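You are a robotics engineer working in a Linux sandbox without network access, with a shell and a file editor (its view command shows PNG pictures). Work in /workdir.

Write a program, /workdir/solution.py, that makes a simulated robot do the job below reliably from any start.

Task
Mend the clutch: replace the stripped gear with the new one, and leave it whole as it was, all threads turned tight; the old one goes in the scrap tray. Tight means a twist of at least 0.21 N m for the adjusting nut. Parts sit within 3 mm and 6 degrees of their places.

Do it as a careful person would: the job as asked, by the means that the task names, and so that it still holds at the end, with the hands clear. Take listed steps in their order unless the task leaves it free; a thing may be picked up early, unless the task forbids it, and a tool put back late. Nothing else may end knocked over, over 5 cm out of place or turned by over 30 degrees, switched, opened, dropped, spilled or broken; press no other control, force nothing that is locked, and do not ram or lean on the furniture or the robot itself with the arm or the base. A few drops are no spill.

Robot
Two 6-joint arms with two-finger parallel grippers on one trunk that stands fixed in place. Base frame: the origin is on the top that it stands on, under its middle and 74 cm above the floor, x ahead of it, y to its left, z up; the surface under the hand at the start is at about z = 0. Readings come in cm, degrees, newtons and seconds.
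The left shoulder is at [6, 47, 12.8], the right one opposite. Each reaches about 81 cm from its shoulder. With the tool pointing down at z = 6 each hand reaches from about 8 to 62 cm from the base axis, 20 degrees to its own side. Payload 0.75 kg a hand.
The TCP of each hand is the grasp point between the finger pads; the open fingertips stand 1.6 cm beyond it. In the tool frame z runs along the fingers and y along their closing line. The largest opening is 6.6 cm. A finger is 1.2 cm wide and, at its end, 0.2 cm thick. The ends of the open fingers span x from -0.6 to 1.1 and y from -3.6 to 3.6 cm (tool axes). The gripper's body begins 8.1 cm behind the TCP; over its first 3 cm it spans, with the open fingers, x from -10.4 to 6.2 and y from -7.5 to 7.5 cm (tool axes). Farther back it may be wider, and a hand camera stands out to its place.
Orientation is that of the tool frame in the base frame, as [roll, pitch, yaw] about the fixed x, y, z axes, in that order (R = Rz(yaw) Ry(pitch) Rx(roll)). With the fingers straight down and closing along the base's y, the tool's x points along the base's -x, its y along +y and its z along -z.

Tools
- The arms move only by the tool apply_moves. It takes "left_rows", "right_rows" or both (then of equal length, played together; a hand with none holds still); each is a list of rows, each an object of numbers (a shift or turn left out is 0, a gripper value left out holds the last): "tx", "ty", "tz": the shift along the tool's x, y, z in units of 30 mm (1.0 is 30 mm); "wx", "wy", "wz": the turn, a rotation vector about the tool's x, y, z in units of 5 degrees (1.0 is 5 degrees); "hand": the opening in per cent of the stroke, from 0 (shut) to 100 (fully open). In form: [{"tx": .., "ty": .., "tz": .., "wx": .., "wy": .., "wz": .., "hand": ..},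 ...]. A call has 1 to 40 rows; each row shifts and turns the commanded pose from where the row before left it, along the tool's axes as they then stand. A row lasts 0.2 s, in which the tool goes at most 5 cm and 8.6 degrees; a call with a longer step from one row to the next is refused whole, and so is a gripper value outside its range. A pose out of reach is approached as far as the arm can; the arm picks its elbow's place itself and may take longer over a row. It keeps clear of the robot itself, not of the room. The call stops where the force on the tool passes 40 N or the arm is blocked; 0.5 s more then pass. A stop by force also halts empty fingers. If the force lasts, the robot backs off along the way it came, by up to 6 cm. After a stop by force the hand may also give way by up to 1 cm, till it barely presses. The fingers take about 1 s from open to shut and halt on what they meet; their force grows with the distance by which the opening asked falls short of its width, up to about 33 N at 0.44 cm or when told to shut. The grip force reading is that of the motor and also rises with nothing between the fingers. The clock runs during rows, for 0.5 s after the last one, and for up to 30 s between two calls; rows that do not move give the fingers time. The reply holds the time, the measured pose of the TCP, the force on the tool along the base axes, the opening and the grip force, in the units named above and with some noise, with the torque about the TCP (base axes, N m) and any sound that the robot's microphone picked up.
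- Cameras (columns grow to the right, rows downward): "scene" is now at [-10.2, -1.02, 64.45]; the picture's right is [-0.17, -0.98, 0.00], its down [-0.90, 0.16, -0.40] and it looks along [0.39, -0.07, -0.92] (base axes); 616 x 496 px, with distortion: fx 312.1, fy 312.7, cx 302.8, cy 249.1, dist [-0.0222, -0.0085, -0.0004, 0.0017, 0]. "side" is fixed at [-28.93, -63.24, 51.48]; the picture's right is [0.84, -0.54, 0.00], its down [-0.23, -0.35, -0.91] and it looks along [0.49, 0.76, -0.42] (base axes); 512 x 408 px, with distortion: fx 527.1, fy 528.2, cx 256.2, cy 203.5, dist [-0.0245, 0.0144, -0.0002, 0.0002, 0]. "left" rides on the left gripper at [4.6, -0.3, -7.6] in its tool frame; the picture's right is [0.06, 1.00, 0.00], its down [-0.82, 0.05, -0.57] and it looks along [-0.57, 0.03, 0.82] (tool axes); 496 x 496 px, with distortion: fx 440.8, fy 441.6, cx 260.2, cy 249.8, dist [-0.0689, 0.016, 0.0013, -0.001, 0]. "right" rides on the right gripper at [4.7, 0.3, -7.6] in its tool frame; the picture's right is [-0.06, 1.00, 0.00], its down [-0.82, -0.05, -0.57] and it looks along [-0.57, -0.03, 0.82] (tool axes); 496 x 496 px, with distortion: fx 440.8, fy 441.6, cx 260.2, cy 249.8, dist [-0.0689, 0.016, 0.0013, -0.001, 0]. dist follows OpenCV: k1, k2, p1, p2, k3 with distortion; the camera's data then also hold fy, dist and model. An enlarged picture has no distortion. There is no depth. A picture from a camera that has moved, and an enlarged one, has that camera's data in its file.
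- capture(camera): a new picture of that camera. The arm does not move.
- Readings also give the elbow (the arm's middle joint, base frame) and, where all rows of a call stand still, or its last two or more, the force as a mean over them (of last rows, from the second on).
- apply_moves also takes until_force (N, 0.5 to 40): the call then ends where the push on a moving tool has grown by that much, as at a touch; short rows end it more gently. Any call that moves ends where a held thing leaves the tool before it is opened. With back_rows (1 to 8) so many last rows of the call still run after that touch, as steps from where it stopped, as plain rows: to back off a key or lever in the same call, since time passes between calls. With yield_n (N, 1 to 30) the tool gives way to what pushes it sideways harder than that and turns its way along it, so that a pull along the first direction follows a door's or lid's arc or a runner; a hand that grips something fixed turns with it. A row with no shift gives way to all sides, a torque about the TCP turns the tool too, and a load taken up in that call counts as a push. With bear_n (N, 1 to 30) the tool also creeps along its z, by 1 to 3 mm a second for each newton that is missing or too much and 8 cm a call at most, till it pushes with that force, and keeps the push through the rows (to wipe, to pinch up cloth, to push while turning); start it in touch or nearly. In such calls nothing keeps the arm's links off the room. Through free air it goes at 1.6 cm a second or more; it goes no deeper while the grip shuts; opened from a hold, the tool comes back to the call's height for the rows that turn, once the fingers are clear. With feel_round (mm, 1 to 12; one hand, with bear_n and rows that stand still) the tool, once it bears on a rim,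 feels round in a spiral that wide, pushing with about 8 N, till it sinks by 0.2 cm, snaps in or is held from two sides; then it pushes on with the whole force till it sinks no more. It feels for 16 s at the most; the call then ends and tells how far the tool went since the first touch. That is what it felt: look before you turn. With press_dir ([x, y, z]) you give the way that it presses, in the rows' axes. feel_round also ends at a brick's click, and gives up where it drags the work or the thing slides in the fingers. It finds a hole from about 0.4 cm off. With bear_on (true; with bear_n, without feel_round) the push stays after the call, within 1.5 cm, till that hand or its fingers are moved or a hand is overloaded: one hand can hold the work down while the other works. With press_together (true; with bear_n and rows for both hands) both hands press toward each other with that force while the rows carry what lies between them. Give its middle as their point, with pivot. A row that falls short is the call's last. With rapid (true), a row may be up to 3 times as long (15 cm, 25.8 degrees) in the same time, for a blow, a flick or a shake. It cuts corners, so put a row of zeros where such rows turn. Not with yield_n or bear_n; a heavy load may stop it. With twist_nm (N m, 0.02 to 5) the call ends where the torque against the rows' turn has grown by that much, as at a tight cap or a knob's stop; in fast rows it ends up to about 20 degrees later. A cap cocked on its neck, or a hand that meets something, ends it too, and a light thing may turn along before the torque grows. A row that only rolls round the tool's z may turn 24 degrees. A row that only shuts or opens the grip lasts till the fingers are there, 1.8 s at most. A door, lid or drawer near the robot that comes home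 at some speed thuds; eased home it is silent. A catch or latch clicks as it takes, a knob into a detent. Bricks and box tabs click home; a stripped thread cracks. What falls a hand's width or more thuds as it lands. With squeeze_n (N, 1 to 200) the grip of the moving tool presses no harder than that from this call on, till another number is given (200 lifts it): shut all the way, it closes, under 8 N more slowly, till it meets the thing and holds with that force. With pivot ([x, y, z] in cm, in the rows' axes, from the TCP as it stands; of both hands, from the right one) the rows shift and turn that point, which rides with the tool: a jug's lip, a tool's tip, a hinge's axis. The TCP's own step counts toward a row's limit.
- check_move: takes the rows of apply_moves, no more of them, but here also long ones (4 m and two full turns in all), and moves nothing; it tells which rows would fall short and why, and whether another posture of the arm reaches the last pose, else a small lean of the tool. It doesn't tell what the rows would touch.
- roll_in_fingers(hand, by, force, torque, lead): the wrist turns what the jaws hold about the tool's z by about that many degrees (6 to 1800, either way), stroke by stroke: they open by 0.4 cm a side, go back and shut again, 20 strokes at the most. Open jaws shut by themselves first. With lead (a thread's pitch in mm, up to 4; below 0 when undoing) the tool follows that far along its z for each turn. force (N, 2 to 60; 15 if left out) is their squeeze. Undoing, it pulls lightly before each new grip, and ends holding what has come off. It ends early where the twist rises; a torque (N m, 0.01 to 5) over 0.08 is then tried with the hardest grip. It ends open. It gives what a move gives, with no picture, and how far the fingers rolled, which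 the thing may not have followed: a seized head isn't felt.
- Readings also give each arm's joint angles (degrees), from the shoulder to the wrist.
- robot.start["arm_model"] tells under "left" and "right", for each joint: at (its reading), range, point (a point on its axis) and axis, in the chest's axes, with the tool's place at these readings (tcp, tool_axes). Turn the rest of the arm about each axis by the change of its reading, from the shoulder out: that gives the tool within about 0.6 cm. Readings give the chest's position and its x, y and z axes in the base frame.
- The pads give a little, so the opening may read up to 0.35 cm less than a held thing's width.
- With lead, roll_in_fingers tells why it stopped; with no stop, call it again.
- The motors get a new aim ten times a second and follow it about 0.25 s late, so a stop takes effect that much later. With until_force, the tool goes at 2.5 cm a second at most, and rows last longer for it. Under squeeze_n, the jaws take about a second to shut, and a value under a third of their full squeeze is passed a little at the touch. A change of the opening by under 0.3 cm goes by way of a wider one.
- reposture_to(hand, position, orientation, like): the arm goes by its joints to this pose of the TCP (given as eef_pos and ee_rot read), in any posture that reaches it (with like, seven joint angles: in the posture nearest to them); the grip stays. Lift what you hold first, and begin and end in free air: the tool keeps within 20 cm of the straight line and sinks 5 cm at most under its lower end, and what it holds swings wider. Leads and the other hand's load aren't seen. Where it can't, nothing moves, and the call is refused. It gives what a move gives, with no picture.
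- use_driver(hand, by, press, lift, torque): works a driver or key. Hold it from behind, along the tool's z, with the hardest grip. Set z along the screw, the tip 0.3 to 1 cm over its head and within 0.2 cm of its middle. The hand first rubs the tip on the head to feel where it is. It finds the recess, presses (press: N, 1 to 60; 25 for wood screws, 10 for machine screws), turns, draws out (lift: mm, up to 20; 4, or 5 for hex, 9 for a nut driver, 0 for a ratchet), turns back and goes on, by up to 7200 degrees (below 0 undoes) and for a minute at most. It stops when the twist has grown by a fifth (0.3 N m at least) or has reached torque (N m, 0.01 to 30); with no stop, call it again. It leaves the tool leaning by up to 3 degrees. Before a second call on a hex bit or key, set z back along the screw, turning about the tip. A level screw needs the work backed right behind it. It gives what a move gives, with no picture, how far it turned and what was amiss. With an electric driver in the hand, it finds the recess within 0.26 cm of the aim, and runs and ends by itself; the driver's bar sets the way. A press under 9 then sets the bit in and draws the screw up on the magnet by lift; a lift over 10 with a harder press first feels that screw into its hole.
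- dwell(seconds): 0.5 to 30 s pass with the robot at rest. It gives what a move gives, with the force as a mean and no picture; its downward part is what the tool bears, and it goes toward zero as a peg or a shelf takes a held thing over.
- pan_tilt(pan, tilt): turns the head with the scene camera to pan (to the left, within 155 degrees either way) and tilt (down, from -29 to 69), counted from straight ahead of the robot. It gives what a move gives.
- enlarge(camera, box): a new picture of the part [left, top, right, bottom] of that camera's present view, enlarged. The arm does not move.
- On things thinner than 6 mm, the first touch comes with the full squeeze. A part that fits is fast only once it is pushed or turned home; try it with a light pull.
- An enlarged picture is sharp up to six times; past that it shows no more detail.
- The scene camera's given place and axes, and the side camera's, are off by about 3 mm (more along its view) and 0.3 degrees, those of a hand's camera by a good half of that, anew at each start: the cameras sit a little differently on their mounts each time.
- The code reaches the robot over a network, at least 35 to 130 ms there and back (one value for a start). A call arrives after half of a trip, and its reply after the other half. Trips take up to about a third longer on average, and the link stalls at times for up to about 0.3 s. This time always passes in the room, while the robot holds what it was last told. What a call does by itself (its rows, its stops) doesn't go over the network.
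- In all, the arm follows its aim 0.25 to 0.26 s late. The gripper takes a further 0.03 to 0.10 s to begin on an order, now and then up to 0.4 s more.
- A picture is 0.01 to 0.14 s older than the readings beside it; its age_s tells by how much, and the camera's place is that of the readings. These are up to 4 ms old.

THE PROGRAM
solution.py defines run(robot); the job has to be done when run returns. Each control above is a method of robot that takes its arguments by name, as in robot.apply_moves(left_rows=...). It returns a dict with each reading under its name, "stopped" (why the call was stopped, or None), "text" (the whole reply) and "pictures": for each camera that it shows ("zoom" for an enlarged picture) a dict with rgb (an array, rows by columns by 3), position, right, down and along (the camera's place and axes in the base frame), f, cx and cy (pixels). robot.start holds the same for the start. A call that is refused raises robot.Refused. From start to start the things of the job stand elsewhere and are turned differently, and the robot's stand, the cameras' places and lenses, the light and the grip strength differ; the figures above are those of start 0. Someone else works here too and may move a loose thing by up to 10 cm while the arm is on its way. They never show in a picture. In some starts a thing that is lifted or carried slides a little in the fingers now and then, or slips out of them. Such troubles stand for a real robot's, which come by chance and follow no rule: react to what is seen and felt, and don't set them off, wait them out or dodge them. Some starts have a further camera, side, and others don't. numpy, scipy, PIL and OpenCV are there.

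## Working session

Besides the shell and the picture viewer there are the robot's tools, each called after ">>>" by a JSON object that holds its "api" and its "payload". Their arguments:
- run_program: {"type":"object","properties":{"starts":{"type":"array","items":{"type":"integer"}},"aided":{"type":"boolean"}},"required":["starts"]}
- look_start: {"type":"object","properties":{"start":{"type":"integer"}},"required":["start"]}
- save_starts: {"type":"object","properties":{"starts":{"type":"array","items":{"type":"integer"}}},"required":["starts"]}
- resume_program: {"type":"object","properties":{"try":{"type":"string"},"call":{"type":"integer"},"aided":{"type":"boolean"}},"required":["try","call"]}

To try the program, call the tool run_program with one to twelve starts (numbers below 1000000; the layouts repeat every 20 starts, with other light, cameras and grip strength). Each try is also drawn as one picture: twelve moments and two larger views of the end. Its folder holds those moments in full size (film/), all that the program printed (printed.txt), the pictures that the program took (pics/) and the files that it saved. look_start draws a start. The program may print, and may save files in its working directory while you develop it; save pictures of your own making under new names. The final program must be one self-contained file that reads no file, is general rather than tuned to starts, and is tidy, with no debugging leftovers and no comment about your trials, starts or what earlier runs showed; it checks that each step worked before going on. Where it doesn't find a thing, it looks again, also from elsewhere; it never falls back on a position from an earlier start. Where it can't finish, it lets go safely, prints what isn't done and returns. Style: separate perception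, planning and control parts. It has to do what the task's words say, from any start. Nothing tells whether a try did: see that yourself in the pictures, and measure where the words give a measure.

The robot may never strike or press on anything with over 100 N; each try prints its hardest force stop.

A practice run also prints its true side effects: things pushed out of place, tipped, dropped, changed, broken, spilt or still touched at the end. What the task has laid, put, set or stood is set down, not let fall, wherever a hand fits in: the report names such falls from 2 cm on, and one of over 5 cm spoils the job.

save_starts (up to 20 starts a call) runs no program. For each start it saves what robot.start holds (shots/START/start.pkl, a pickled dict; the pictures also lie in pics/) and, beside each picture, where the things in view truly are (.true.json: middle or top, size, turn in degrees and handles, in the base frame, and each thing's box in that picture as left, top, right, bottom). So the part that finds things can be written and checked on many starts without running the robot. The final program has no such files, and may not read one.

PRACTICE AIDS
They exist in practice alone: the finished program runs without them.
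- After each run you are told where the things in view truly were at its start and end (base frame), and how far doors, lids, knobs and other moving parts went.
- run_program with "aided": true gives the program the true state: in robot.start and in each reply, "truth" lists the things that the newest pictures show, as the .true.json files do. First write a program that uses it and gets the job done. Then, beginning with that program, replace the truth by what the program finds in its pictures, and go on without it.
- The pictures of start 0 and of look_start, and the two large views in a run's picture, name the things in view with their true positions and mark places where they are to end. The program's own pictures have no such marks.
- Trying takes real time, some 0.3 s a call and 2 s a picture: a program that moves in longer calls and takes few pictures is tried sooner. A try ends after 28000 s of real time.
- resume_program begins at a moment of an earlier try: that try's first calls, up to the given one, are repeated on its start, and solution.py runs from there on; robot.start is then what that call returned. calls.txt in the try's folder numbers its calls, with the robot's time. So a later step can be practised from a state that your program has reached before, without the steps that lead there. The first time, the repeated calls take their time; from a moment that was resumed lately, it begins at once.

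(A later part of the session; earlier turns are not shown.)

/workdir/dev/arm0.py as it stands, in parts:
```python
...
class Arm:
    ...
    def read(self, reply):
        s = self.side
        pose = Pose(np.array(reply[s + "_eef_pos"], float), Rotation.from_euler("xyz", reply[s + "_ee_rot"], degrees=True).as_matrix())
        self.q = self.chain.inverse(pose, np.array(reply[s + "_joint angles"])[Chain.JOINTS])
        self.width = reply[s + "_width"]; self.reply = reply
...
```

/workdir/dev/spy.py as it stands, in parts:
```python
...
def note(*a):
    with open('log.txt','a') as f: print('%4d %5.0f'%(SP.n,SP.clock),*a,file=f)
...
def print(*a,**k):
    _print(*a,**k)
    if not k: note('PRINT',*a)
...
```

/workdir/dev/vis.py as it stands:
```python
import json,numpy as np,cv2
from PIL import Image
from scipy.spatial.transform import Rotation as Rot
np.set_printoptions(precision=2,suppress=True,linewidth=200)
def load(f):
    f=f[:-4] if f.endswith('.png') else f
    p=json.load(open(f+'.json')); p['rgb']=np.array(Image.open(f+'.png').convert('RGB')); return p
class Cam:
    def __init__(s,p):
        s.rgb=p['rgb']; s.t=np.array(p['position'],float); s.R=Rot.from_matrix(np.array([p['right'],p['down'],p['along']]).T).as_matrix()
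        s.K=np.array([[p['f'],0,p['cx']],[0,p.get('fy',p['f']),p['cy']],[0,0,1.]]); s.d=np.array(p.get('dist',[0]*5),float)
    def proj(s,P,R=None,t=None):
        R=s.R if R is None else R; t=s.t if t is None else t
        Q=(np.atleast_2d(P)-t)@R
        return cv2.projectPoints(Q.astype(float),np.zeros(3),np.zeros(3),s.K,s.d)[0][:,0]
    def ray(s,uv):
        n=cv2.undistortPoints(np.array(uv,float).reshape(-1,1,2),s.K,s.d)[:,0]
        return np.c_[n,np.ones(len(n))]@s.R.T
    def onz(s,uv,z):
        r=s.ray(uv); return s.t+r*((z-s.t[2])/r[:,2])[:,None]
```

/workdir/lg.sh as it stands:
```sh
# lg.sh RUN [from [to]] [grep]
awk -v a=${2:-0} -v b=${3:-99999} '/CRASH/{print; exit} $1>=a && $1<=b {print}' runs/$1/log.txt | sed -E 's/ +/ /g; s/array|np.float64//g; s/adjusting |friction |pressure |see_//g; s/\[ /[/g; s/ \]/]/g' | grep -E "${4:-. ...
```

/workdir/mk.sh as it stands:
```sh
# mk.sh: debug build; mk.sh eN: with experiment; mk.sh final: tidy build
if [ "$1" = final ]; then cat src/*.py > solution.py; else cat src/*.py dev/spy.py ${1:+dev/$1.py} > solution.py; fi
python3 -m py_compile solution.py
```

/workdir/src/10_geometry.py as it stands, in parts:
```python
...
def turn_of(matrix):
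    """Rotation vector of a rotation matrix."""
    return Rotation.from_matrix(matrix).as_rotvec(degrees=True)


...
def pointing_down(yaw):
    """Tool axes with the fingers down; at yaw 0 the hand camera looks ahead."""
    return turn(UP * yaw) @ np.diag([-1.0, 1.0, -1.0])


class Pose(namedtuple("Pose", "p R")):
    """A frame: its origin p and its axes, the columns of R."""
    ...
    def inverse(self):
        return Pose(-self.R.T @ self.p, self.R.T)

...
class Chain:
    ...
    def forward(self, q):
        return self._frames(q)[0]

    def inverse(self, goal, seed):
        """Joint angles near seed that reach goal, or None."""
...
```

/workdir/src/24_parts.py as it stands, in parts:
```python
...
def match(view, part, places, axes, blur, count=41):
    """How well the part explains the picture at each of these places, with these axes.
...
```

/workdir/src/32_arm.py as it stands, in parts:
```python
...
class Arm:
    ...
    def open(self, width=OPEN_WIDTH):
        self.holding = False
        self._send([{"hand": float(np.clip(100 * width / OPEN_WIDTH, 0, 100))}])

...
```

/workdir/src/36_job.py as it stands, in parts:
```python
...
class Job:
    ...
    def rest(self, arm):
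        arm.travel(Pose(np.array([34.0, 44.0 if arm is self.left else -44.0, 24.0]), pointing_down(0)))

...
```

```bash
cd /workdir && cat > dev/c2.py <<'E'
import re,sys,numpy as np
np.set_printoptions(precision=2,suppress=True,linewidth=200)
for s in sys.argv[1:]:
    L=open(f'runs/{s}/log.txt').read().split('\n'); out={}; ph='U'
    for l in L:
        if 'TIGHTEN' in l: ph='T'
        m=re.search(r'grip_nut.*moved \[(.*?)\] ERR \[(.*?)\]',l)
        if m: out.setdefault(ph,[]).append(np.r_[np.array(m[2].split(),float),np.array(m[1].split(),float)])
    if 'T' not in out: continue
    u,t=np.mean(out['U'],0),np.mean(out['T'],0); d=(t-u)[:2]/2; a=np.radians(70)
    print(s,'U',u,'T',t,'tool',np.array([-np.cos(a)*d[0]-np.sin(a)*d[1],-np.sin(a)*d[0]+np.cos(a)*d[1]]))
E
python3 dev/c2.py 015_start{0,1,2,3,5,6,7,9,10} 014_start4; grep -h " cal " runs/015_start3/log.txt | cut -c1-150
```

```text
015_start0 U [ 0.09  0.04  0.02  0.    0.   -0.  ] T [0.16 0.03 0.   0.01 0.   0.  ] tool [-0.01 -0.04]
015_start1 U [-0.03 -0.19  0.02  0.01 -0.02 -0.  ] T [-0.11  0.07 -0.01 -0.01  0.01  0.  ] tool [-0.11  0.09]
015_start2 U [0.05 0.07 0.04 0.01 0.01 0.  ] T [ 0.05 -0.02  0.02 -0.01  0.01  0.  ] tool [ 0.04 -0.02]
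015_start3 U [-0.07 -0.14  0.03 -0.   -0.01  0.  ] T [-0.07  0.14  0.01 -0.11  0.15  0.  ] tool [-0.13  0.05]
015_start5 U [ 0.02 -0.    0.01  0.    0.01 -0.01] T [-0.03 -0.03 -0.01 -0.01  0.   -0.  ] tool [0.02 0.02]
015_start6 U [ 0.37  0.01  0.02 -0.01  0.01 -0.  ] T [0.61 0.04 0.   0.01 0.09 0.  ] tool [-0.05 -0.11]
015_start7 U [ 0.1  -0.07  0.04  0.01 -0.01  0.  ] T [-0.02 -0.    0.02 -0.   -0.01  0.  ] tool [-0.01  0.07]
015_start9 U [ 0.03 -0.09  0.02  0.   -0.01 -0.  ] T [-0.02 -0.05 -0.   -0.    0.    0.  ] tool [-0.01  0.03]
015_start10 U [-0.26 -0.12  0.01 -0.02 -0.   -0.  ] T [-0.04  0.18 -0.01 -0.06  0.15 -0.  ] tool [-0.18 -0.05]
014_start4 U [-0.03 -0.13  0.04  0.   -0.01  0.  ] T [-0.13  0.04  0.01 -0.01  0.01  0.  ] tool [-0.06  0.07]
   7    21 cal 5 True [-1.17 -0.06  0.26  1.    1.93  0.33  0.22 -0.06  0.1  -0.14 -0.02  0.09]
   9    26 cal 4 True [-0.24 -0.3   0.91  1.15  1.58  1.29  1.   -0.    0.24 -0.13 -0.02  0.09]
  11    32 cal 5 True [-0.11 -0.31  0.82  1.1   1.71  1.44  1.07  0.02  0.19 -0.13 -0.02  0.09]
  14    47 cal 4 True [-1.05 -0.38  0.36 -0.43  3.39  0.29  0.14 -0.06  0.2   0.05  0.08 -0.22]
  16    53 cal 4 True [ 0.41 -0.51  0.95 -0.24  2.96  1.71  1.49  0.02  0.38  0.05  0.08 -0.22]
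  18    58 cal 5 True [ 0.56 -0.57  0.89 -0.28  3.09  1.85  1.59 -0.06  0.3   0.06  0.08 -0.22]
```

View /workdir/runs/015_start3/film.png

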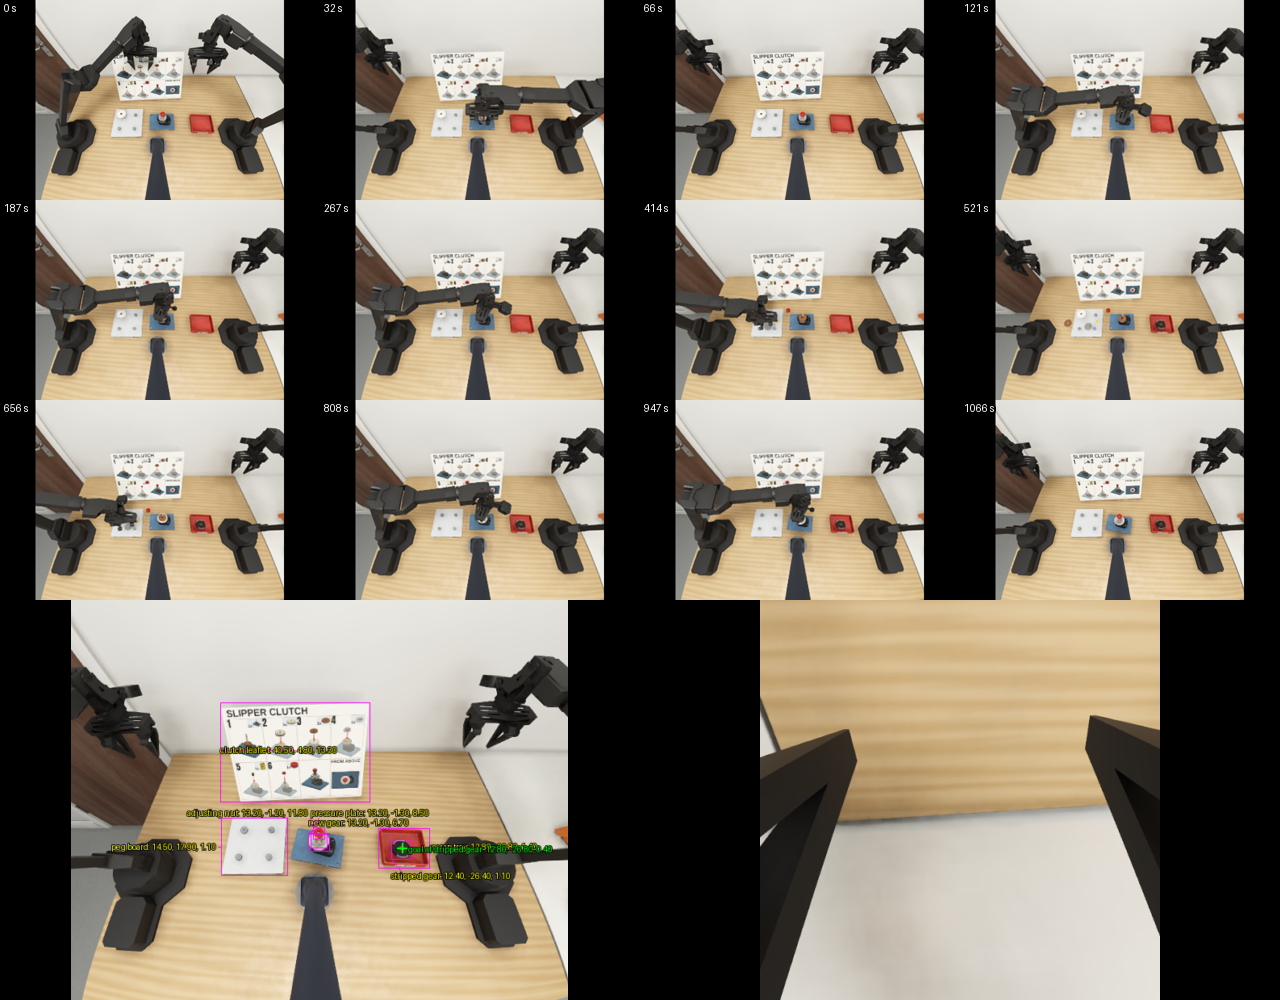

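```bash
cd /workdir && ls runs/015_start3/film; cat runs/015_start3/printed.txt | cut -c1-600; for s in 0 1 2 5 6 7 8 9 10; do echo "== $s"; grep -v "^$" runs/015_start$s/printed.txt | head -3 | cut -c1-200; done
```

```text
00_0s.png
01_32s.png
02_66s.png
03_121s.png
04_187s.png
05_267s.png
06_414s.png
07_521s.png
08_656s.png
09_808s.png
10_947s.png
11_1066s.png
== 0
== 1
== 2
== 5
== 6
== 7
== 8
friction disc: it slipped out of the fingers; trying again
Traceback (most recent call last):
== 9
== 10
```

```bash
cd /workdir && cat > dev/c3.py <<'E'
import pickle,sys,numpy as np
np.set_printoptions(precision=2,suppress=True,linewidth=200)
P=pickle.load(open(f'runs/{sys.argv[1]}/pics.pkl','rb'))
for d in P:
    if d['kind']=='move' and int(sys.argv[2])<=d['n']<=int(sys.argv[3]):
        print(d['n'],d['who'][:6],d['q0'][:5],'want',(d['path'][-1]-d['q0'])[:5],'got',(d['q1']-d['q0'])[:5],'band',d['band'][:,[0,3,4]].T.ravel())
E
python3 dev/c3.py 015_start3 424 466;  python3 dev/c3.py 015_start3 40 62
```

```text
424 nudge [81.5  31.62 62.02  0.54 83.7 ] want [0.   0.   0.   0.19 0.03] got [-0.04  0.12 -0.22  0.04  0.16] band [-0.55  0.01  0.55  0.82 -0.49 -0.12]
425 nudge [81.46 31.74 61.8   0.58 83.86] want [0.   0.   0.   0.23 0.11] got [ 0.   -0.06 -0.04  0.21  0.33] band [-0.55  0.01  0.57  0.88 -0.51 -0.17]
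426 nudge [81.46 31.68 61.76  0.79 84.2 ] want [ 0.   -0.    0.    0.02 -0.18] got [ 0.03 -0.01  0.05 -0.03 -0.4 ] band [-0.55  0.01  0.57  0.89 -0.54 -0.26]
427 nudge [81.5  31.66 61.82  0.76 83.8 ] want [ 0.    0.    0.   -0.03  0.16] got [-0.04 -0.03  0.    0.09  0.08] band [-0.55  0.01  0.57  0.89 -0.45 -0.23]
429 nudge [81.44 31.64 61.81  0.64 83.64] want [ 0.    0.17  0.    0.   -0.01] got [-0.03  0.12 -0.2   0.04  0.22] band [-0.55  0.01  0.57  0.89 -0.44 -0.2 ]
434 nudge [81.59 31.5  62.14  0.57 83.45] want [ 0.    0.    0.   -0.02  0.26] got [-0.12  0.09 -0.03  0.06  0.16] band [-0.55  0.01  0.57  0.89 -0.44 -0.2 ]
435 nudge [81.47 31.59 62.12  0.63 83.61] want [0.   0.   0.   0.21 0.13] got [ 0.02 -0.01  0.37  0.26 -0.22] band [-0.55  0.01  0.57  0.89 -0.43 -0.16]
436 nudge [81.49 31.58 62.49  0.89 83.4 ] want [ 0.   -0.26  0.   -0.11 -0.04] got [ 0.01 -0.82  0.61 -0.24 -0.38] band [-0.55  0.01  0.57  0.87 -0.39 -0.03]
437 nudge [81.5  30.76 63.09  0.66 83.02] want [ 0.    0.2   0.    0.12 -0.33] got [-0.07  0.01  0.23  0.04 -0.1 ] band [-0.55  0.01  0.62  0.88 -0.25  0.01]
438 nudge [81.43 30.76 63.33  0.69 82.91] want [ 0.   -0.    0.    0.24 -0.47] got [-0.01 -0.03  0.37  0.3  -0.87] band [-0.55  0.01  0.63  0.91 -0.34 -0.01]
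439 nudge [81.42 30.74 63.7   1.   82.05] want [ 0.   -0.14  0.   -0.04 -0.01] got [-0.04 -0.21  0.09  0.05  0.04] band [-0.55  0.01  0.62  0.89 -0.18  0.03]
440 nudge [81.38 30.53 63.79  1.05 82.08] want [ 0.   -0.    0.    0.   -0.14] got [-0.   -0.03  0.01 -0.    0.02] band [-0.55  0.01  0.58  0.88 -0.18  0.03]
441 nudge [81.38 30.5  63.79  1.05 82.1 ] want [ 0.   -0.    0.    0.01 -0.17] got [ 0.   -0.    0.   -0.01 -0.  ] band [-0.55  0.01  0.58  0.88 -0.25  0.02]
443 nudge [81.19 30.51 63.71  1.   82.26] want [ 0.    0.17  0.    0.   -0.01] got [ 0.   -0.    0.   -0.01 -0.  ] band [-0.55  0.01  0.58  0.88 -0.31 -0.  ]
448 glide [81.37 30.45 64.18  1.01 82.22] want [ 0.74 -0.68  1.02 -0.7  -0.64] got [ 0.88 -0.56  0.91 -0.59 -0.44] band [-0.55  0.01  0.58  0.88 -0.31 -0.  ]
449 nudge [82.25 29.89 65.09  0.41 81.78] want [ 0.   -0.    0.   -0.42 -0.08] got [-0.04  0.01 -0.05 -0.18  0.16] band [-0.56 -0.05  0.54  0.87 -0.39 -0.03]
450 nudge [82.21 29.9  65.04  0.23 81.94] want [ 0.   -0.    0.   -0.15 -0.19] got [-0.03 -0.04  0.04 -0.08 -0.27] band [-0.56 -0.05  0.44  0.84 -0.49 -0.06]
452 nudge [82.14 29.83 65.17 -0.12 81.7 ] want [ 0.    0.17  0.   -0.   -0.01] got [-0.   -0.02  0.04  0.   -0.02] band [-0.56 -0.05  0.41  0.83 -0.45 -0.05]
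457 nudge [82.18 29.84 65.3  -0.2  81.61] want [0.   0.   0.   0.07 0.33] got [-0.1   0.05 -0.05  0.03  0.34] band [-0.56 -0.05  0.41  0.83 -0.45 -0.05]
458 nudge [82.08 29.89 65.25 -0.17 81.95] want [0.   0.   0.   0.27 0.03] got [-0.01 -0.01 -0.07  0.13  0.26] band [-0.56 -0.05  0.42  0.84 -0.46 -0.05]
459 nudge [82.07 29.88 65.18 -0.05 82.21] want [ 0.   -0.    0.    0.18 -0.16] got [-0.01  0.05 -0.1   0.15 -0.21] band [-0.56 -0.05  0.44  0.9  -0.48 -0.15]
460 nudge [82.06 29.93 65.08  0.1  82.  ] want [0.   0.   0.   0.04 0.17] got [ 0.02 -0.15  0.32  0.03 -0.03] band [-0.56 -0.05  0.44  0.91 -0.46 -0.14]
461 nudge [82.08 29.79 65.4   0.14 81.97] want [ 0.   -0.    0.   -0.03 -0.15] got [ 0.03 -0.04  0.03 -0.07 -0.27] band [-0.56 -0.05  0.44  0.91 -0.44 -0.06]
463 nudge [82.01 29.79 65.36  0.11 81.64] want [ 0.    0.17  0.   -0.   -0.01] got [-0.04  0.04 -0.07  0.08  0.08] band [-0.56 -0.05  0.44  0.91 -0.39 -0.04]
40 nudge [82.25 31.75 62.71 -0.74 82.1 ] want [ 0.    0.    0.   -0.38  0.04] got [ 0.19 -0.18 -0.2  -0.8   0.63] band [0.02 0.22 0.36 0.65 0.13 0.35]
41 glide [82.44 31.57 62.51 -1.53 82.73] want [-0.78  0.24  0.24  1.8  -0.64] got [-0.5   0.44 -0.31  1.57 -0.06] band [0.02 0.22 0.53 0.7  0.06 0.16]
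42 nudge [81.94 32.01 62.2   0.04 82.66] want [ 0.   -0.    0.   -0.43  0.02] got [ 0.11  0.1  -0.21 -0.64  0.22] band [-0.09  0.18  0.55  0.79 -0.17  0.09]
43 nudge [82.05 32.11 61.99 -0.6  82.88] want [ 0.    0.14  0.   -0.05  0.02] got [ 0.05  0.14  0.06 -0.11  0.2 ] band [-0.09  0.18  0.64  0.81 -0.17  0.09]
44 nudge [82.1  32.25 62.05 -0.71 83.08] want [ 0.   -0.    0.   -0.06 -0.24] got [ 0.09 -0.01 -0.08 -0.13 -0.1 ] band [-0.09  0.18  0.66  0.82 -0.17  0.09]
45 nudge [82.2  32.24 61.97 -0.84 82.98] want [ 0.    0.    0.   -0.15 -0.06] got [ 0.05 -0.    0.15 -0.08 -0.42] band [-0.09  0.18  0.69  0.83 -0.23  0.08]
46 nudge [82.25 32.24 62.12 -0.91 82.56] want [ 0.   0.   0.  -0.2  0.2] got [ 0.09  0.02  0.17 -0.19 -0.06] band [-0.09  0.18  0.66  0.82 -0.08  0.12]
47 nudge [82.34 32.26 62.29 -1.1  82.5 ] want [ 0.   -0.18  0.   -0.21  0.09] got [ 0.13  0.02 -0.12 -0.21 -0.13] band [-0.09  0.18  0.66  0.82 -0.05  0.22]
53 glide [82.71 32.47 61.77 -1.46 82.85] want [-1.04 -0.63  0.8   1.72 -0.62] got [-0.7  -0.56  1.38  1.4  -0.64] band [-0.09  0.18  0.66  0.82 -0.02  0.31]
54 nudge [82.01 31.9  63.15 -0.06 82.22] want [ 0.   -0.42  0.   -0.45 -0.6 ] got [ 0.17 -0.19 -0.13 -0.41 -0.6 ] band [-0.22  0.14  0.7   0.95 -0.01  0.32]
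55 nudge [82.18 31.72 63.02 -0.47 81.61] want [ 0.   -0.15  0.   -0.45  0.13] got [ 0.28 -0.04  0.18 -0.55 -0.2 ] band [-0.22  0.14  0.68  0.94 -0.01  0.32]
56 nudge [82.45 31.68 63.2  -1.02 81.41] want [ 0.   -0.21  0.   -0.55  0.15] got [ 0.2   0.07 -0.36 -0.46  0.27] band [-0.22  0.14  0.72  0.96  0.03  0.45]
57 glide [82.66 31.74 62.84 -1.48 81.69] want [-0.98  0.09 -0.28  1.74  0.55] got [-0.75  0.12 -0.56  1.67  0.78] band [-0.22  0.14  0.68  0.94  0.01  0.4 ]
58 nudge [81.9  31.87 62.28  0.19 82.46] want [ 0.    0.13  0.   -0.47  0.07] got [ 0.16  0.02  0.13 -0.46  0.05] band [-0.32  0.12  0.69  0.97 -0.02  0.31]
59 nudge [82.06 31.89 62.41 -0.28 82.52] want [ 0.   -0.    0.   -0.37 -0.11] got [ 0.01  0.05 -0.12 -0.04 -0.07] band [-0.32  0.12  0.69  0.97 -0.01  0.32]
60 nudge [82.07 31.94 62.28 -0.32 82.45] want [ 0.    0.    0.   -0.36  0.09] got [ 0.02 -0.05  0.08 -0.19  0.1 ] band [-0.32  0.12  0.56  0.94 -0.03  0.31]
```

```bash
cd /workdir && sh lg.sh 015_start8 290 999 | cut -c1-150; grep -c . runs/015_start8/calls.txt; tail -12 runs/015_start8/calls.txt | cut -c1-200; for s in 0 1 2 3 5 6 7 8 9 10; do echo "== $s"; python3 - <<E
import re,numpy as np
for l in open('runs/015_start$s/log.txt'):
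    m=re.search(r'see (see_held|take|locate|on_shaft) (.*?) (None|\[.*?\] lean \[(.*?)\] moved \[(.*?)\])',l)
    if m and (m[3]=='None' or (m[1]!='locate' and np.abs(np.array(m[5].split(),float)).max()>.22) or np.abs(np.array(m[4].split(),float)).max()>3.5): print(re.sub(' +',' ',l.strip())[:150])
E
done
```

```text
 294 584 see on_shaft new gear [19.57 1.96 6.] lean [-0.01 0.04] moved [0.06 -0.01 0.] ERR [0.07 -0.04 0.] tilt 0
 294 584 TAKE disc
 294 584 LOCATE disc
 296 592 spot disc 1.58 [6.26 26.3 0.01] [5.9, 26.1, 0.3]
 296 592 see locate disc [6.26 26.3 0.02] lean [-0.07 -0.01] moved [-0. 0. 0.01] ERR [0.36 0.2 -0.03] tilt 0
 298 595 see take disc [6.2 26.31 0.03] lean [-0.19 -0.04] moved [-0.06 0.01 0.01] ERR [0.3 0.21 -0.02] tilt 0
 305 606 settle False 4 [-0.14 -0.41 0.41]
 306 607 shut [6.31 25.76 2.07] lean [0.33 -1.29] q6 61 F [0.7 1.9 -0.1] Tz 0.01 w 4.47 32.8
 307 609 touch [6.12 25.33 4.06] lean [0.48 -2.48] q6 62 F [0.2 1. 0.1] Tz 0.01 w 4.47 miss [-0.19 -0.43 0.49]
 307 609 MOUNT disc
 309 616 stand None ([19.5, 2.0, 6.1], -90.0, 0)
 310 618 # apply_moves stopped in row 5 (left hand): the held thing left the tool; the commanded pose is now the measured one []
 310 618 PRINT disc: it slipped out of the fingers; trying again
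 313 623 TAKE disc
 313 623 LOCATE disc
 315 626 see on_shaft disc None TRUE [17.7, -7.9, 0.3] tilt 0
 317 630 spot disc 0.03 [26.01 4.47 -0.] [17.7, -7.9, 0.3]
 317 630 see locate disc None TRUE [17.7, -7.9, 0.3] tilt 0
 320 640 spot disc 0.33 [17.72 -10.91 -0.] [17.7, -7.9, 0.3]
 321 640 spot disc 1.89 [18.16 -8.27 0.] [17.7, -7.9, 0.3]
 322 640 spot disc 0.07 [11.76 9.11 0.] [17.7, -7.9, 0.3]
 323 640 spot disc 0.23 [24.94 -16.08 0.4] [17.7, -7.9, 0.3]
 324 640 spot disc 0.56 [19.43 -8.17 0.] [17.7, -7.9, 0.3]
 325 640 spot disc 0.04 [21.25 11.66 -0.] [17.7, -7.9, 0.3]
 325 640 CRASH Traceback (most recent call last):
325
314 625.6 s apply_moves
315 625.7 s capture
316 630.4 s apply_moves
317 630.6 s capture
318 639.6 s apply_moves
319 639.8 s capture
320 639.9 s enlarge
321 640.3 s enlarge
322 640.7 s enlarge
323 641.1 s enlarge
324 641.5 s enlarge
325 641.8 s enlarge
== 0
247 474 see see_held stripped gear [ 18.72 -17.96 2.26] lean [-6.65 -0.48] moved [ 0.18 -0. -0.03] ERR [ 0.04 0.14 -0.14] tilt 1
== 1
265 524 see take stripped gear [19.52 -3.08 6.35] lean [1.51 0.02] moved [-0.21 0.04 0.35] ERR [-0.16 0.02 0.35] tilt 0
282 557 see locate stripped gear [ 16.06 -26.13 0.41] lean [-12. 0.2] moved [ 0.3 -0.01 0. ] ERR [ 0.31 -0.03 -0.01] tilt 0
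== 2
== 3
== 5
== 6
28 74 see locate new gear None TRUE [21.7, 9.9, 1.2] tilt 16
30 82 see locate new gear [22.13 9.5 0.51] lean [15.53 0.27] moved [-0.57 0.06 0.52] ERR [ 0.62 -0.4 -0.01] tilt 16
262 502 see see_held stripped gear [15.15 6.73 13.01] lean [-6.97 0.71] moved [ 0.17 -0.03 0.15] ERR [ 0.57 -0.06 0.1 ] tilt 0
273 537 see locate new gear [22.22 9.56 0.51] lean [15.01 0.02] moved [-0.56 -0.01 0.51] ERR [ 0.6 -0.33 -0.01] tilt 16
275 544 see take new gear [22.12 9.53 0.54] lean [15.06 0.05] moved [-0.1 -0.04 0.03] ERR [ 0.5 -0.37 0.01] tilt 16
314 617 see see_held friction disc [14.24 7.31 14.26] lean [-3.52 0.97] moved [ 0.08 -0.03 -0.13] ERR [ 0.52 -0.08 -0.09] tilt 0
== 7
287 557 see locate friction disc None TRUE [5.4, 26.7, 0.3] tilt 0
311 598 see see_held friction disc [16.88 1.98 14.84] lean [-2.15 -0.52] moved [ 0.08 -0.01 -0.27] ERR [ 0.07 -0.02 -0.11] tilt 0
== 8
315 626 see on_shaft friction disc None TRUE [17.7, -7.9, 0.3] tilt 0
317 630 see locate friction disc None TRUE [17.7, -7.9, 0.3] tilt 0
== 9
== 10
```

```bash
cd /workdir && sh lg.sh 015_start7 214 226 | cut -c1-150;  sh lg.sh 015_start7 284 325 | cut -c1-150; python3 - <<'E'
import pickle,glob,numpy as np
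for s in (0,1,2,3,5,6,7,8,9,10):
    P=pickle.load(open(f'/workdir/runs/015_start{s}/pics.pkl','rb')); out={}
    for d in P:
        if d['kind']=='part' and d['truth'] and d['truth']['centre'][2]<4.5:
            c=tuple(np.round(d['truth']['centre'][:2]).astype(int).tolist()); l=out.setdefault(d['part'][:3],[])
            if not l or max(abs(l[-1][0]-c[0]),abs(l[-1][1]-c[1]))>1: l.append(c)
    print(s,out)
E
```

```text
 216 404 shut [19.84 2. 9.22] lean [0.06 0.05] q6 71 F [-1. 1.8 -0.3] Tz 0.02 w 4.47 33.0
 217 406 touch [19.84 1.97 10.99] lean [-0.16 -0.06] q6 70 F [-1.8 3.7 -2.6] Tz 0.01 w 4.47 miss [-0. -0.03 0.03]
 218 408 touch [19.82 1.95 12.78] lean [-0.07 0.13] q6 70 F [0.5 -3.2 0.6] Tz -0.02 w 4.47 miss [-0.02 -0.05 0.08]
 219 410 touch [19.82 1.96 14.6] lean [0.1 0.03] q6 71 F [-0.4 3.5 -2.4] Tz 0.01 w 4.47 miss [-0.02 -0.05 0.15]
 219 410 PARK disc
 220 410 see held disc [19.59 1.96 12.84] lean [-1.76 0.29] moved [0.03 -0. -0.15] ERR [-0.01 0.06 -0.01] tilt 0
 222 418 see held disc [6.56 19.61 1.64] lean [-0.3 0.05] moved [-0. -0. 0.01] ERR [0.16 0.11 -0.11] tilt 2
 223 421 touch [6.74 19.78 1.7] lean [-1.39 0.31] q6 83 F [1.5 1.3 -1.9] Tz 0.01 w 4.47 miss [-0.01 -0.21 0.06]
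 226 425 TAKE stripped gear
 226 425 LOCATE stripped gear
 285 550 see on_shaft new gear [19.56 1.95 6.] lean [-0.01 0.05] moved [0.03 -0.02 0.] ERR [0.06 0.05 0.] tilt 0
 285 550 TAKE disc
 285 550 LOCATE disc
 287 557 spot disc 0.61 [5.46 26.75 0.] [5.4, 26.7, 0.3]
 287 557 see locate disc None TRUE [5.4, 26.7, 0.3] tilt 0
 290 565 spot disc 0.19 [19.09 -16.13 0.] [5.4, 26.7, 0.3]
 291 565 spot disc 0.20 [12.23 6.41 -0.] [5.4, 26.7, 0.3]
 292 565 spot disc 1.90 [6.12 26.6 -0.] [5.4, 26.7, 0.3]
 293 565 spot disc 0.16 [32.09 -24.96 0.] [5.4, 26.7, 0.3]
 294 565 spot disc 0.17 [23.55 -14.4 0.] [5.4, 26.7, 0.3]
 295 565 spot disc 0.07 [34.32 15.54 0.] [5.4, 26.7, 0.3]
 297 575 spot disc 1.71 [5.52 26.84 0.] [5.4, 26.7, 0.3]
 297 575 see locate disc [5.52 26.84 0.] lean [-0.01 0.01] moved [-0. -0. 0.] ERR [0.12 0.14 -0.05] tilt 0
 299 578 see take disc [5.59 26.84 0.] lean [0.01 -0.01] moved [0.06 0.01 -0.] ERR [0.19 0.14 -0.05] tilt 0
 305 586 settle True 5 [0.03 0.03 -0.09]
 307 589 shut [5.71 26.58 1.66] lean [-0.12 -0.17] q6 43 F [0. 0.1 -0.1] Tz 0.0 w 4.38 33.1
 308 591 touch [5.6 25.98 3.59] lean [-0.01 -1.57] q6 44 F [-0.1 1.1 1.1] Tz -0.02 w 4.38 miss [-0.11 -0.6 0.43]
 308 591 MOUNT disc
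 310 598 stand (([19.47, 1.98, 0.]), (-0.1)) ([19.5, 2.0, 6.1], -90.0, 0)
 311 598 see held disc [16.88 1.98 14.84] lean [-2.15 -0.52] moved [0.08 -0.01 -0.27] ERR [0.07 -0.02 -0.11] tilt 0
 313 603 see held disc [19.58 2.17 13.35] lean [0.75 -0.03] moved [-0. -0. 0.] ERR [0.08 -0.03 -0.] tilt 3
 315 607 nudge [19.85 1.99 13.47] lean [-3.75 -0.28] q6 69 F [-0.3 0.4 -1.5] Tz 0.0 w 4.37 [-0. -0. -0.96]
 316 610 touch [19.86 2.03 11.39] lean [-3.92 -0.46] q6 68 F [0.7 -3.5 0.7] Tz -0.01 w 4.37 miss [0. 0.04 0.1]
 317 612 touch [19.87 2.04 9.31] lean [-3.9 -0.57] q6 68 F [-2. 5. -1.8] Tz -0.02 w 4.37 miss [0.02 0.05 0.18]
 322 620 stand (([19.54, 1.97, 0.]), (-0.0)) ([19.5, 2.0, 6.1], -90.0, 0)
 322 620 see on_shaft disc [19.49 1.99 7.4] lean [-0.02 0.01] moved [-0.05 0.02 0.] ERR [-0.01 -0.01 -0.05] tilt 0
 322 620 TAKE plate
 322 620 LOCATE plate
 324 627 spot plate 1.89 [6.92 11.86 -0.] [6.8, 11.7, 0.6]
 324 627 see locate plate [6.92 11.86 -0.01] lean [0.01 -0.03] moved [0. 0. -0.01] ERR [0.12 0.16 -0.01] tilt 0
0 {'new': [(23, 5)], 'adj': [(6, 9)], 'spr': [(14, 18)], 'pre': [(6, 16)], 'fri': [(5, 24)], 'str': [(19, -18)]}
1 {'new': [(24, 22)], 'adj': [(12, 6)], 'spr': [(29, 6)], 'pre': [(6, 10)], 'fri': [(6, 18)], 'str': [(16, -26)]}
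2 {'new': [(18, 13)], 'adj': [(6, 9)], 'spr': [(6, 16)], 'pre': [(15, 28)], 'fri': [(28, 29)], 'str': [(14, -14)]}
3 {'new': [(19, 22)], 'adj': [(22, 6)], 'spr': [(14, 12)], 'pre': [(12, 18)], 'fri': [(14, 31)], 'str': [(13, -26)]}
5 {'new': [(24, 27)], 'adj': [(11, 6)], 'spr': [(8, 11)], 'pre': [(6, 17)], 'fri': [(19, 21)], 'str': [(16, -23)]}
6 {'new': [(22, 10)], 'adj': [(6, 9)], 'spr': [(6, 15)], 'pre': [(22, 18)], 'fri': [(15, 28)], 'str': [(12, -12)]}
7 {'new': [(24, 27)], 'adj': [(11, 6)], 'spr': [(28, 6)], 'pre': [(7, 12)], 'fri': [(6, 20), (5, 27)], 'str': [(23, -22)]}
8 {'new': [(24, 27)], 'adj': [(11, 6)], 'spr': [(8, 11)], 'pre': [(7, 18)], 'fri': [(6, 26), (18, -8)], 'str': [(23, -22)]}
9 {'new': [(18, 14)], 'adj': [(6, 9)], 'spr': [(7, 16)], 'pre': [(5, 23)], 'fri': [(18, 27)], 'str': [(13, -11)]}
10 {'new': [(19, 22)], 'adj': [(22, 6)], 'spr': [(15, 12)], 'pre': [(12, 18)], 'fri': [(14, 31)], 'str': [(13, -24)]}
```

```bash
cd /workdir
cat > dev/e10.py <<'E'

def main(robot):
    job=Job(robot)
    for arm in (job.left,job.right): job.rest(arm)
    arm=job.left
    def rows_to(poses):
        rows=[]; at=arm.chain.forward(arm.aim)
        for g in poses:
            step=at.inverse()@g; at=g
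            rows.append(dict(zip(("tx","ty","tz","wx","wy","wz"),np.r_[step.p/3,turn_of(step.R)/5].tolist())))
        return rows
    for yaw in (0,-90,90,180):
      for z in (1.7,16):
        for name,line in (('x6',[(6,y) for y in range(2,36,2)]),('y0',[(x,0) for x in range(20,2,-1)]),('diag',[(6+r*.707,47-r*.707) for r in range(30,12,-1)])):
            r=robot.r.check_move(left_rows=rows_to([Pose(np.array([22,15,20.]),pointing_down(yaw*.5)),Pose(np.array([20,10,16.]),pointing_down(yaw*.99))]+[Pose(np.array([x,y,z],float),pointing_down(yaw*.99)) for x,y in line]))
            note(yaw,z,name,list(r.keys()),r['text'])
E
sh mk.sh e10
```

```text
(no output)
```

>>> {"api": "run_program", "payload": {"starts": [8], "aided": true}}

```text
start 8: the program ran to its end; ended at 15 s after 26 calls; force stops 0; side effects: none; picture: runs/016_start8/film.png
truly, at the start (base frame, cm): new gear middle [24.0, 27.2, 2.4], turned -90.0 degrees; friction disc middle [19.5, 2.0, 7.6], turned -90.0 degrees; pressure plate middle [19.5, 2.0, 8.5], turned -90.0 degrees; clutch spring middle [19.5, 2.0, 10.1], turned -90.0 degrees; adjusting nut middle [19.5, 2.0, 11.8], turned -90.0 degrees; stripped gear middle [19.5, 2.0, 6.7], turned -90.0 degrees; scrap tray top [22.7, -21.5, 0.4], turned -65.0 degrees; clutch leaflet middle [45.1, -1.9, 13.3], turned -86.0 degrees; scrap tray middle [22.7, -21.5, 1.4], turned -65.0 degrees; peg board middle [19.5, 23.0, 1.1], turned -90.0 degrees; gearbox stand middle [19.5, 2.0, 6.1], turned -90.0 degrees
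truly, at the end (base frame, cm): new gear middle [24.0, 27.2, 2.4], turned -90.0 degrees; friction disc middle [19.5, 2.0, 7.6], turned -90.0 degrees; pressure plate middle [19.5, 2.0, 8.5], turned -90.0 degrees; clutch spring middle [19.5, 2.0, 10.1], turned -90.0 degrees; adjusting nut middle [19.5, 2.0, 11.8], turned -90.0 degrees; stripped gear middle [19.5, 2.0, 6.7], turned -90.0 degrees; scrap tray top [22.7, -21.5, 0.4], turned -65.0 degrees; scrap tray middle [22.7, -21.5, 1.4], turned -65.0 degrees; peg board middle [19.5, 23.0, 1.1], turned -90.0 degrees
```

```bash
cd /workdir && cut -c1-420 runs/016_start8/log.txt | head -30
```

```text
   2    11 0 1.7 x6 ['stopped', 'text', 'left hand would fall short', 'truth', 'pictures'] left hand would fall short: row 3, 4, 5, 6, 7, 8, 9, 10, 11, 12, 13, 14, 15, 16, 17, 18, 19 (row 3: the arm would meet the robot's body; short by 1.1 cm and 0.0 degrees; no clear posture reaches the last pose from here)
   2    11 0 1.7 y0 ['stopped', 'text', 'left hand would fall short', 'truth', 'pictures'] left hand would fall short: row 16, 17, 18, 19, 20 (row 16: the arm would meet the robot's body; short by 0.8 cm and 0.0 degrees; no clear posture reaches the last pose from here)
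   2    11 0 1.7 diag ['stopped', 'text', 'left hand would fall short', 'truth', 'pictures'] left hand would fall short: row 16, 17, 18, 19, 20 (row 16: the arm would meet the robot's body; short by 0.6 cm and 0.0 degrees; no clear posture reaches the last pose from here)
   2    11 0 16 x6 ['stopped', 'text', 'every row is in reach', 'truth', 'pictures'] every row is in reach
   2    11 0 16 y0 ['stopped', 'text', 'every row is in reach', 'truth', 'pictures'] every row is in reach
   2    11 0 16 diag ['stopped', 'text', 'every row is in reach', 'truth', 'pictures'] every row is in reach
   2    11 -90 1.7 x6 ['stopped', 'text', 'left hand would fall short', 'truth', 'pictures'] left hand would fall short: row 3, 4, 5, 6, 18, 19 (row 3: the arm would meet the robot's body; short by 4.4 cm and 0.0 degrees; no clear posture reaches the last pose from here; it does with the tool turned by [10.0, 11.0, 0.0] degrees about the base axes)
   2    11 -90 1.7 y0 ['stopped', 'text', 'left hand would fall short', 'truth', 'pictures'] left hand would fall short: row 13, 14, 15, 16, 17, 18, 19, 20 (row 13: the arm would meet the robot's body; short by 0.4 cm and 0.0 degrees; no clear posture reaches the last pose from here)
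   2    11 -90 1.7 diag ['stopped', 'text', 'left hand would fall short', 'truth', 'pictures'] left hand would fall short: row 17, 18, 19, 20 (row 17: the arm would meet the robot's body; short by 0.9 cm and 0.0 degrees; no clear posture reaches the last pose from here)
   2    11 -90 16 x6 ['stopped', 'text', 'every row is in reach', 'truth', 'pictures'] every row is in reach
   2    11 -90 16 y0 ['stopped', 'text', 'left hand would fall short', 'truth', 'pictures'] left hand would fall short: row 19, 20 (row 19: the arm would meet the robot's body; short by 0.6 cm and 0.0 degrees; no clear posture reaches the last pose from here)
   2    11 -90 16 diag ['stopped', 'text', 'every row is in reach', 'truth', 'pictures'] every row is in reach
   2    11 90 1.7 x6 ['stopped', 'text', 'left hand would fall short', 'truth', 'pictures'] left hand would fall short: row 3, 4, 5, 6, 7, 8, 9, 10, 11, 12, 13, 14, 15, 16, 17, 18, 19 (row 3: the arm would meet the robot's body; short by 4.2 cm and 1.0 degrees; no clear posture reaches the last pose from here; it does with the tool turned by [11.0, 10.0, 0.0] degrees about the base axes)
   2    11 90 1.7 y0 ['stopped', 'text', 'left hand would fall short', 'truth', 'pictures'] left hand would fall short: row 13, 14, 15, 16, 17, 18, 19, 20 (row 13: the arm would meet the robot's body; short by 0.4 cm and 0.0 degrees; no clear posture reaches the last pose from here)
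   2    11 90 1.7 diag ['stopped', 'text', 'left hand would fall short', 'truth', 'pictures'] left hand would fall short: row 17, 18, 19, 20 (row 17: the arm would meet the robot's body; short by 1.0 cm and 0.0 degrees; no clear posture reaches the last pose from here)
   2    11 90 16 x6 ['stopped', 'text', 'left hand would fall short', 'truth', 'pictures'] left hand would fall short: row 3, 4, 5, 6, 7, 8, 9, 10, 11, 12, 13, 14, 15, 16, 17, 18, 19 (row 3: joint 6 at its end (1 is at the shoulder); short by 3.2 cm and 0.0 degrees; no clear posture reaches the last pose from here; it does with the tool turned by [0.0, -15.0, 0.0] degrees about the base axes)
   2    11 90 16 y0 ['stopped', 'text', 'left hand would fall short', 'truth', 'pictures'] left hand would fall short: row 15, 16, 17, 18, 19, 20 (row 15: joint 6 at its end (1 is at the shoulder); short by 0.9 cm and 0.0 degrees; no clear posture reaches the last pose from here)
   2    11 90 16 diag ['stopped', 'text', 'every row is in reach', 'truth', 'pictures'] every row is in reach
   2    11 180 1.7 x6 ['stopped', 'text', 'left hand would fall short', 'truth', 'pictures'] left hand would fall short: row 2, 3, 4, 5, 6, 7, 8, 9, 10, 11, 12, 13, 14, 15, 16, 17, 18, 19 (row 2: joint 6 at its end (1 is at the shoulder); short by 5.1 cm and 67.0 degrees; no clear posture reaches the last pose from here)
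   2    11 180 1.7 y0 ['stopped', 'text', 'left hand would fall short', 'truth', 'pictures'] left hand would fall short: row 2, 3, 4, 5, 6, 7, 8, 9, 10, 11, 12, 13, 14, 15, 16, 17, 18, 19, 20 (row 2: joint 6 at its end (1 is at the shoulder); short by 5.1 cm and 67.0 degrees; no clear posture reaches the last pose from here)
   2    11 180 1.7 diag ['stopped', 'text', 'left hand would fall short', 'truth', 'pictures'] left hand would fall short: row 2, 3, 4, 5, 6, 7, 8, 9, 10, 11, 12, 13, 14, 15, 16, 17, 18, 19, 20 (row 2: joint 6 at its end (1 is at the shoulder); short by 5.1 cm and 67.0 degrees; no clear posture reaches the last pose from here)
   2    11 180 16 x6 ['stopped', 'text', 'left hand would fall short', 'truth', 'pictures'] left hand would fall short: row 2, 3, 4, 5, 6, 7, 8, 9, 10, 11, 12, 13, 14, 15, 16, 17, 18, 19 (row 2: joint 6 at its end (1 is at the shoulder); short by 5.1 cm and 67.0 degrees; another posture of the arm reaches the last pose)
   2    11 180 16 y0 ['stopped', 'text', 'left hand would fall short', 'truth', 'pictures'] left hand would fall short: row 2, 3, 4, 5, 6, 7, 8, 9, 10, 11, 12, 13, 14, 15, 16, 17, 18, 19, 20 (row 2: joint 6 at its end (1 is at the shoulder); short by 5.1 cm and 67.0 degrees; no clear posture reaches the last pose from here; it does with the tool turned by [-30.0, 1.0, 0.0] degrees about the base axes)
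   2    11 180 16 diag ['stopped', 'text', 'left hand would fall short', 'truth', 'pictures'] left hand would fall short: row 2, 3, 4, 5, 6, 7, 8, 9, 10, 11, 12, 13, 14, 15, 16, 17, 18, 19, 20 (row 2: joint 6 at its end (1 is at the shoulder); short by 5.1 cm and 67.0 degrees; another posture of the arm reaches the last pose)
   2    11 END
```

```bash
cd /workdir && cat > dev/c4.py <<'E'
# per mount: pecks, and z of dips
import re,sys,glob,numpy as np
for f in sorted(glob.glob(f'runs/{sys.argv[1]}*/log.txt')):
    out=[];on=False
    for l in open(f):
        m=re.match(r'\s*\d+\s+\d+ ([A-Z]+) ?(.*)',l)
        if m:
            on=m[1]=='MOUNT'
            if on: out.append('| '+m[2].split()[-1][:3]+':')
        elif on and ' nudge ' in l:
            v=re.findall(r'\[(.*?)\]',l)
            if float(v[-1].split()[2])<0: out.append('%.2f'%float(v[0].split()[2]))
        elif on and ' touch ' in l:
            v=np.array(re.findall(r'\[(.*?)\]',l)[-1].split(),float)
            if np.abs(v).max()>.25: out.append('(%.1f %.1f %.1f)'%tuple(v))
        elif on and 'settle False' in l: out.append('F')
    print(f.split('/')[1][4:],*out)
E
python3 dev/c4.py 015; cat dev/ld.py; cat dev/b3.py
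```

```text
start0 | gea: 13.37 (0.1 0.0 0.3) | dis: 13.09 (0.1 0.0 0.3) | pla: 13.55 (0.1 0.1 0.3) | spr: 13.64 | nut: F 13.90
start1 | gea: 13.25 | dis: 13.15 | pla: F 13.98 | spr: 13.95 | nut: 13.83
start10 | gea: F 13.29 | dis: F 13.90 F 13.86 F 13.90 F 13.32 | pla: 13.56 | spr: 13.60 | nut: 13.82
start2 | gea: F 13.37 | dis: F 13.02 | pla: 13.68 | spr: 13.63 | nut: 13.80
start3 | gea: 13.37 (0.0 -0.0 -0.3) | dis: F 13.58 (0.0 0.0 -0.3) | pla: 13.80 (0.0 0.1 0.3) | spr: 13.43 | nut: 13.72
start5 | gea: F 13.84 F 13.39 | dis: 12.96 | pla: F 14.04 13.72 | spr: 13.79 | nut: 13.77
start6 | gea: 13.43 | dis: 13.23 | pla: F 13.67 | spr: 13.72 | nut: 13.87
start7 | gea: 13.06 | dis: 13.47 | pla: F 13.73 (-0.0 -0.0 0.3) | spr: 13.79 | nut: 13.87
start8 | gea: 13.71 | dis:
start9 | gea: 13.35 | dis: 13.13 | pla: 13.69 | spr: 13.66 | nut: 13.79
import sys,glob,json,pickle,time; sys.path.insert(0,'dev')
from vis import load
for f in sorted(glob.glob('src/*.py')): exec(compile(open(f).read(),f,'exec'))
np.set_printoptions(precision=2,suppress=True,linewidth=200)
def kept(d):
    v=View(dict(rgb=d['rgb'],position=d['p'],right=d['R'][:,0],down=d['R'][:,1],along=d['R'][:,2],f=d['focal'][0],fy=d['focal'][1],cx=d['middle'][0]+.5,cy=d['middle'][1]+.5,dist=d['dist'])); v.d=d; return v
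def sheet(ims,cols=4,size=400,out='pics/m.png',labels=None):
    rows=(len(ims)+cols-1)//cols; M=np.zeros((rows*size,cols*size,3),np.uint8)
    for k,im in enumerate(ims):
        s=size/max(im.shape[:2]); im=cv2.resize(np.clip(im,0,255).astype(np.uint8),None,fx=s,fy=s,interpolation=cv2.INTER_AREA if s<1 else cv2.INTER_CUBIC)[:size,:size].copy()
        if labels: cv2.putText(im,str(labels[k]),(3,13),0,0.45,(255,0,255),1)
        M[(k//cols)*size:(k//cols)*size+im.shape[0],(k%cols)*size:(k%cols)*size+im.shape[1]]=im
    cv2.imwrite(out,M[...,::-1])

PARTS={'nut':NUT,'spring':SPRING,'pressure':PLATE,'disc':DISC,'stripped':OLD_GEAR,'new':NEW_GEAR}
def tru(d,key):
    t=[v for k,v in d['truth'].items() if key in k][0]; return np.array(t['centre'])-UP*PARTS[key].height/2,t['tilt']
def overlay(v,part,pose,size=400,marg=1.35):
    c=v.project(pose.apply([0,0,part.height/2])); h=max(part.radius,1.1)*v.scale(pose.p)*marg; s=size/(2*h)
    M=np.array([[s,0,-s*(c[0]-h)],[0,s,-s*(c[1]-h)]]); im=cv2.warpAffine(v.rgb,M,(size,size),flags=cv2.INTER_CUBIC).clip(0,255).astype(np.uint8)
    y=unit(np.cross(pose.axis,v.pose.p-pose.p)); x=np.cross(y,pose.axis)
    for e in part.edges:
        for a in np.radians(np.linspace(*e.arc,30)):
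            p=(v.project(pose.p+pose.axis*e.z+e.radius*(x*np.cos(a)+y*np.sin(a)))-c+h)*s
            cv2.circle(im,tuple(int(round(k*4)) for k in p),5,(0,255,255),-1,cv2.LINE_AA,2)
    return im

BYNAME={p.name:p for p in PARTS.values()}
def samples(pattern,kind='part',part=None):
    for f in sorted(glob.glob(f'runs/{pattern}/pics.pkl')):
        for d in pickle.load(open(f,'rb')):
            if d.get('kind')==kind and (part is None or part in d['part']):
                d['run']=f.split('/')[1]; yield d
def view_of(d):
    return kept(dict(d,rgb=cv2.imdecode(d['png'],1)))
exec(open('dev/ld.py').read())
src=open('src/21_scene.py').read().replace("if contrast > slab.contrast else None",",contrast"); exec(src)
ims=[]
for k in range(20):
    v=View(load(f'shots/{k}/pics/000_scene')); T={t['name']:t for f in glob.glob(f'shots/{k}/pics/*.true.json') for t in json.load(open(f))['things'] if 'centre' in t}
    o='%2d'%k; t0=time.time()
    for s,n in ((STAND,'gearbox stand'),(BOARD,'peg board'),(TRAY,'scrap tray'),(LEAFLET,'clutch leaflet')):
        p,c=find_slab(v,s)
        if n not in T: o+=' | %s c%.2f'%(p.p,c); continue
        t=upright(np.array(T[n]['centre'])*[1,1,0],T[n]['yaw']+90); d=t.inverse()@p
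        o+=' | %5.1f %5.1f %4.0f c%.2f'%(*d.p[:2],(turn_of(d.R)[2]+90)%180-90,c)
    print(o,'%.1fs'%(time.time()-t0))
    if k in(6,19):
        im=v.rgb.astype(np.uint8).copy()
        for x in (0,3,6,9.65):
            for y in(-21,21): cv2.circle(im,tuple(v.project(t.apply([x,y,26.5])).astype(int).tolist()),2,(255,0,0),-1)
        ims.append(im[:330,100:500])
P=pickle.load(open('runs/012_start4/pics.pkl','rb'))
for i in (28,22):
    v=kept(P[i]); im=v.rgb.astype(np.uint8).copy(); S=upright([19.3,2.3,0],1)
    for z,c in((1.4,(255,0,0)),(4.8,(0,255,0))): cv2.polylines(im,[v.project(S.apply([[-3,-5.2,z],[3,-5.2,z],[3,2.6,z],[-3,2.6,z]])).astype(np.int32)],True,c)
    ims.append(im[:300,80:420])
sheet(ims[:3],3,520)
```

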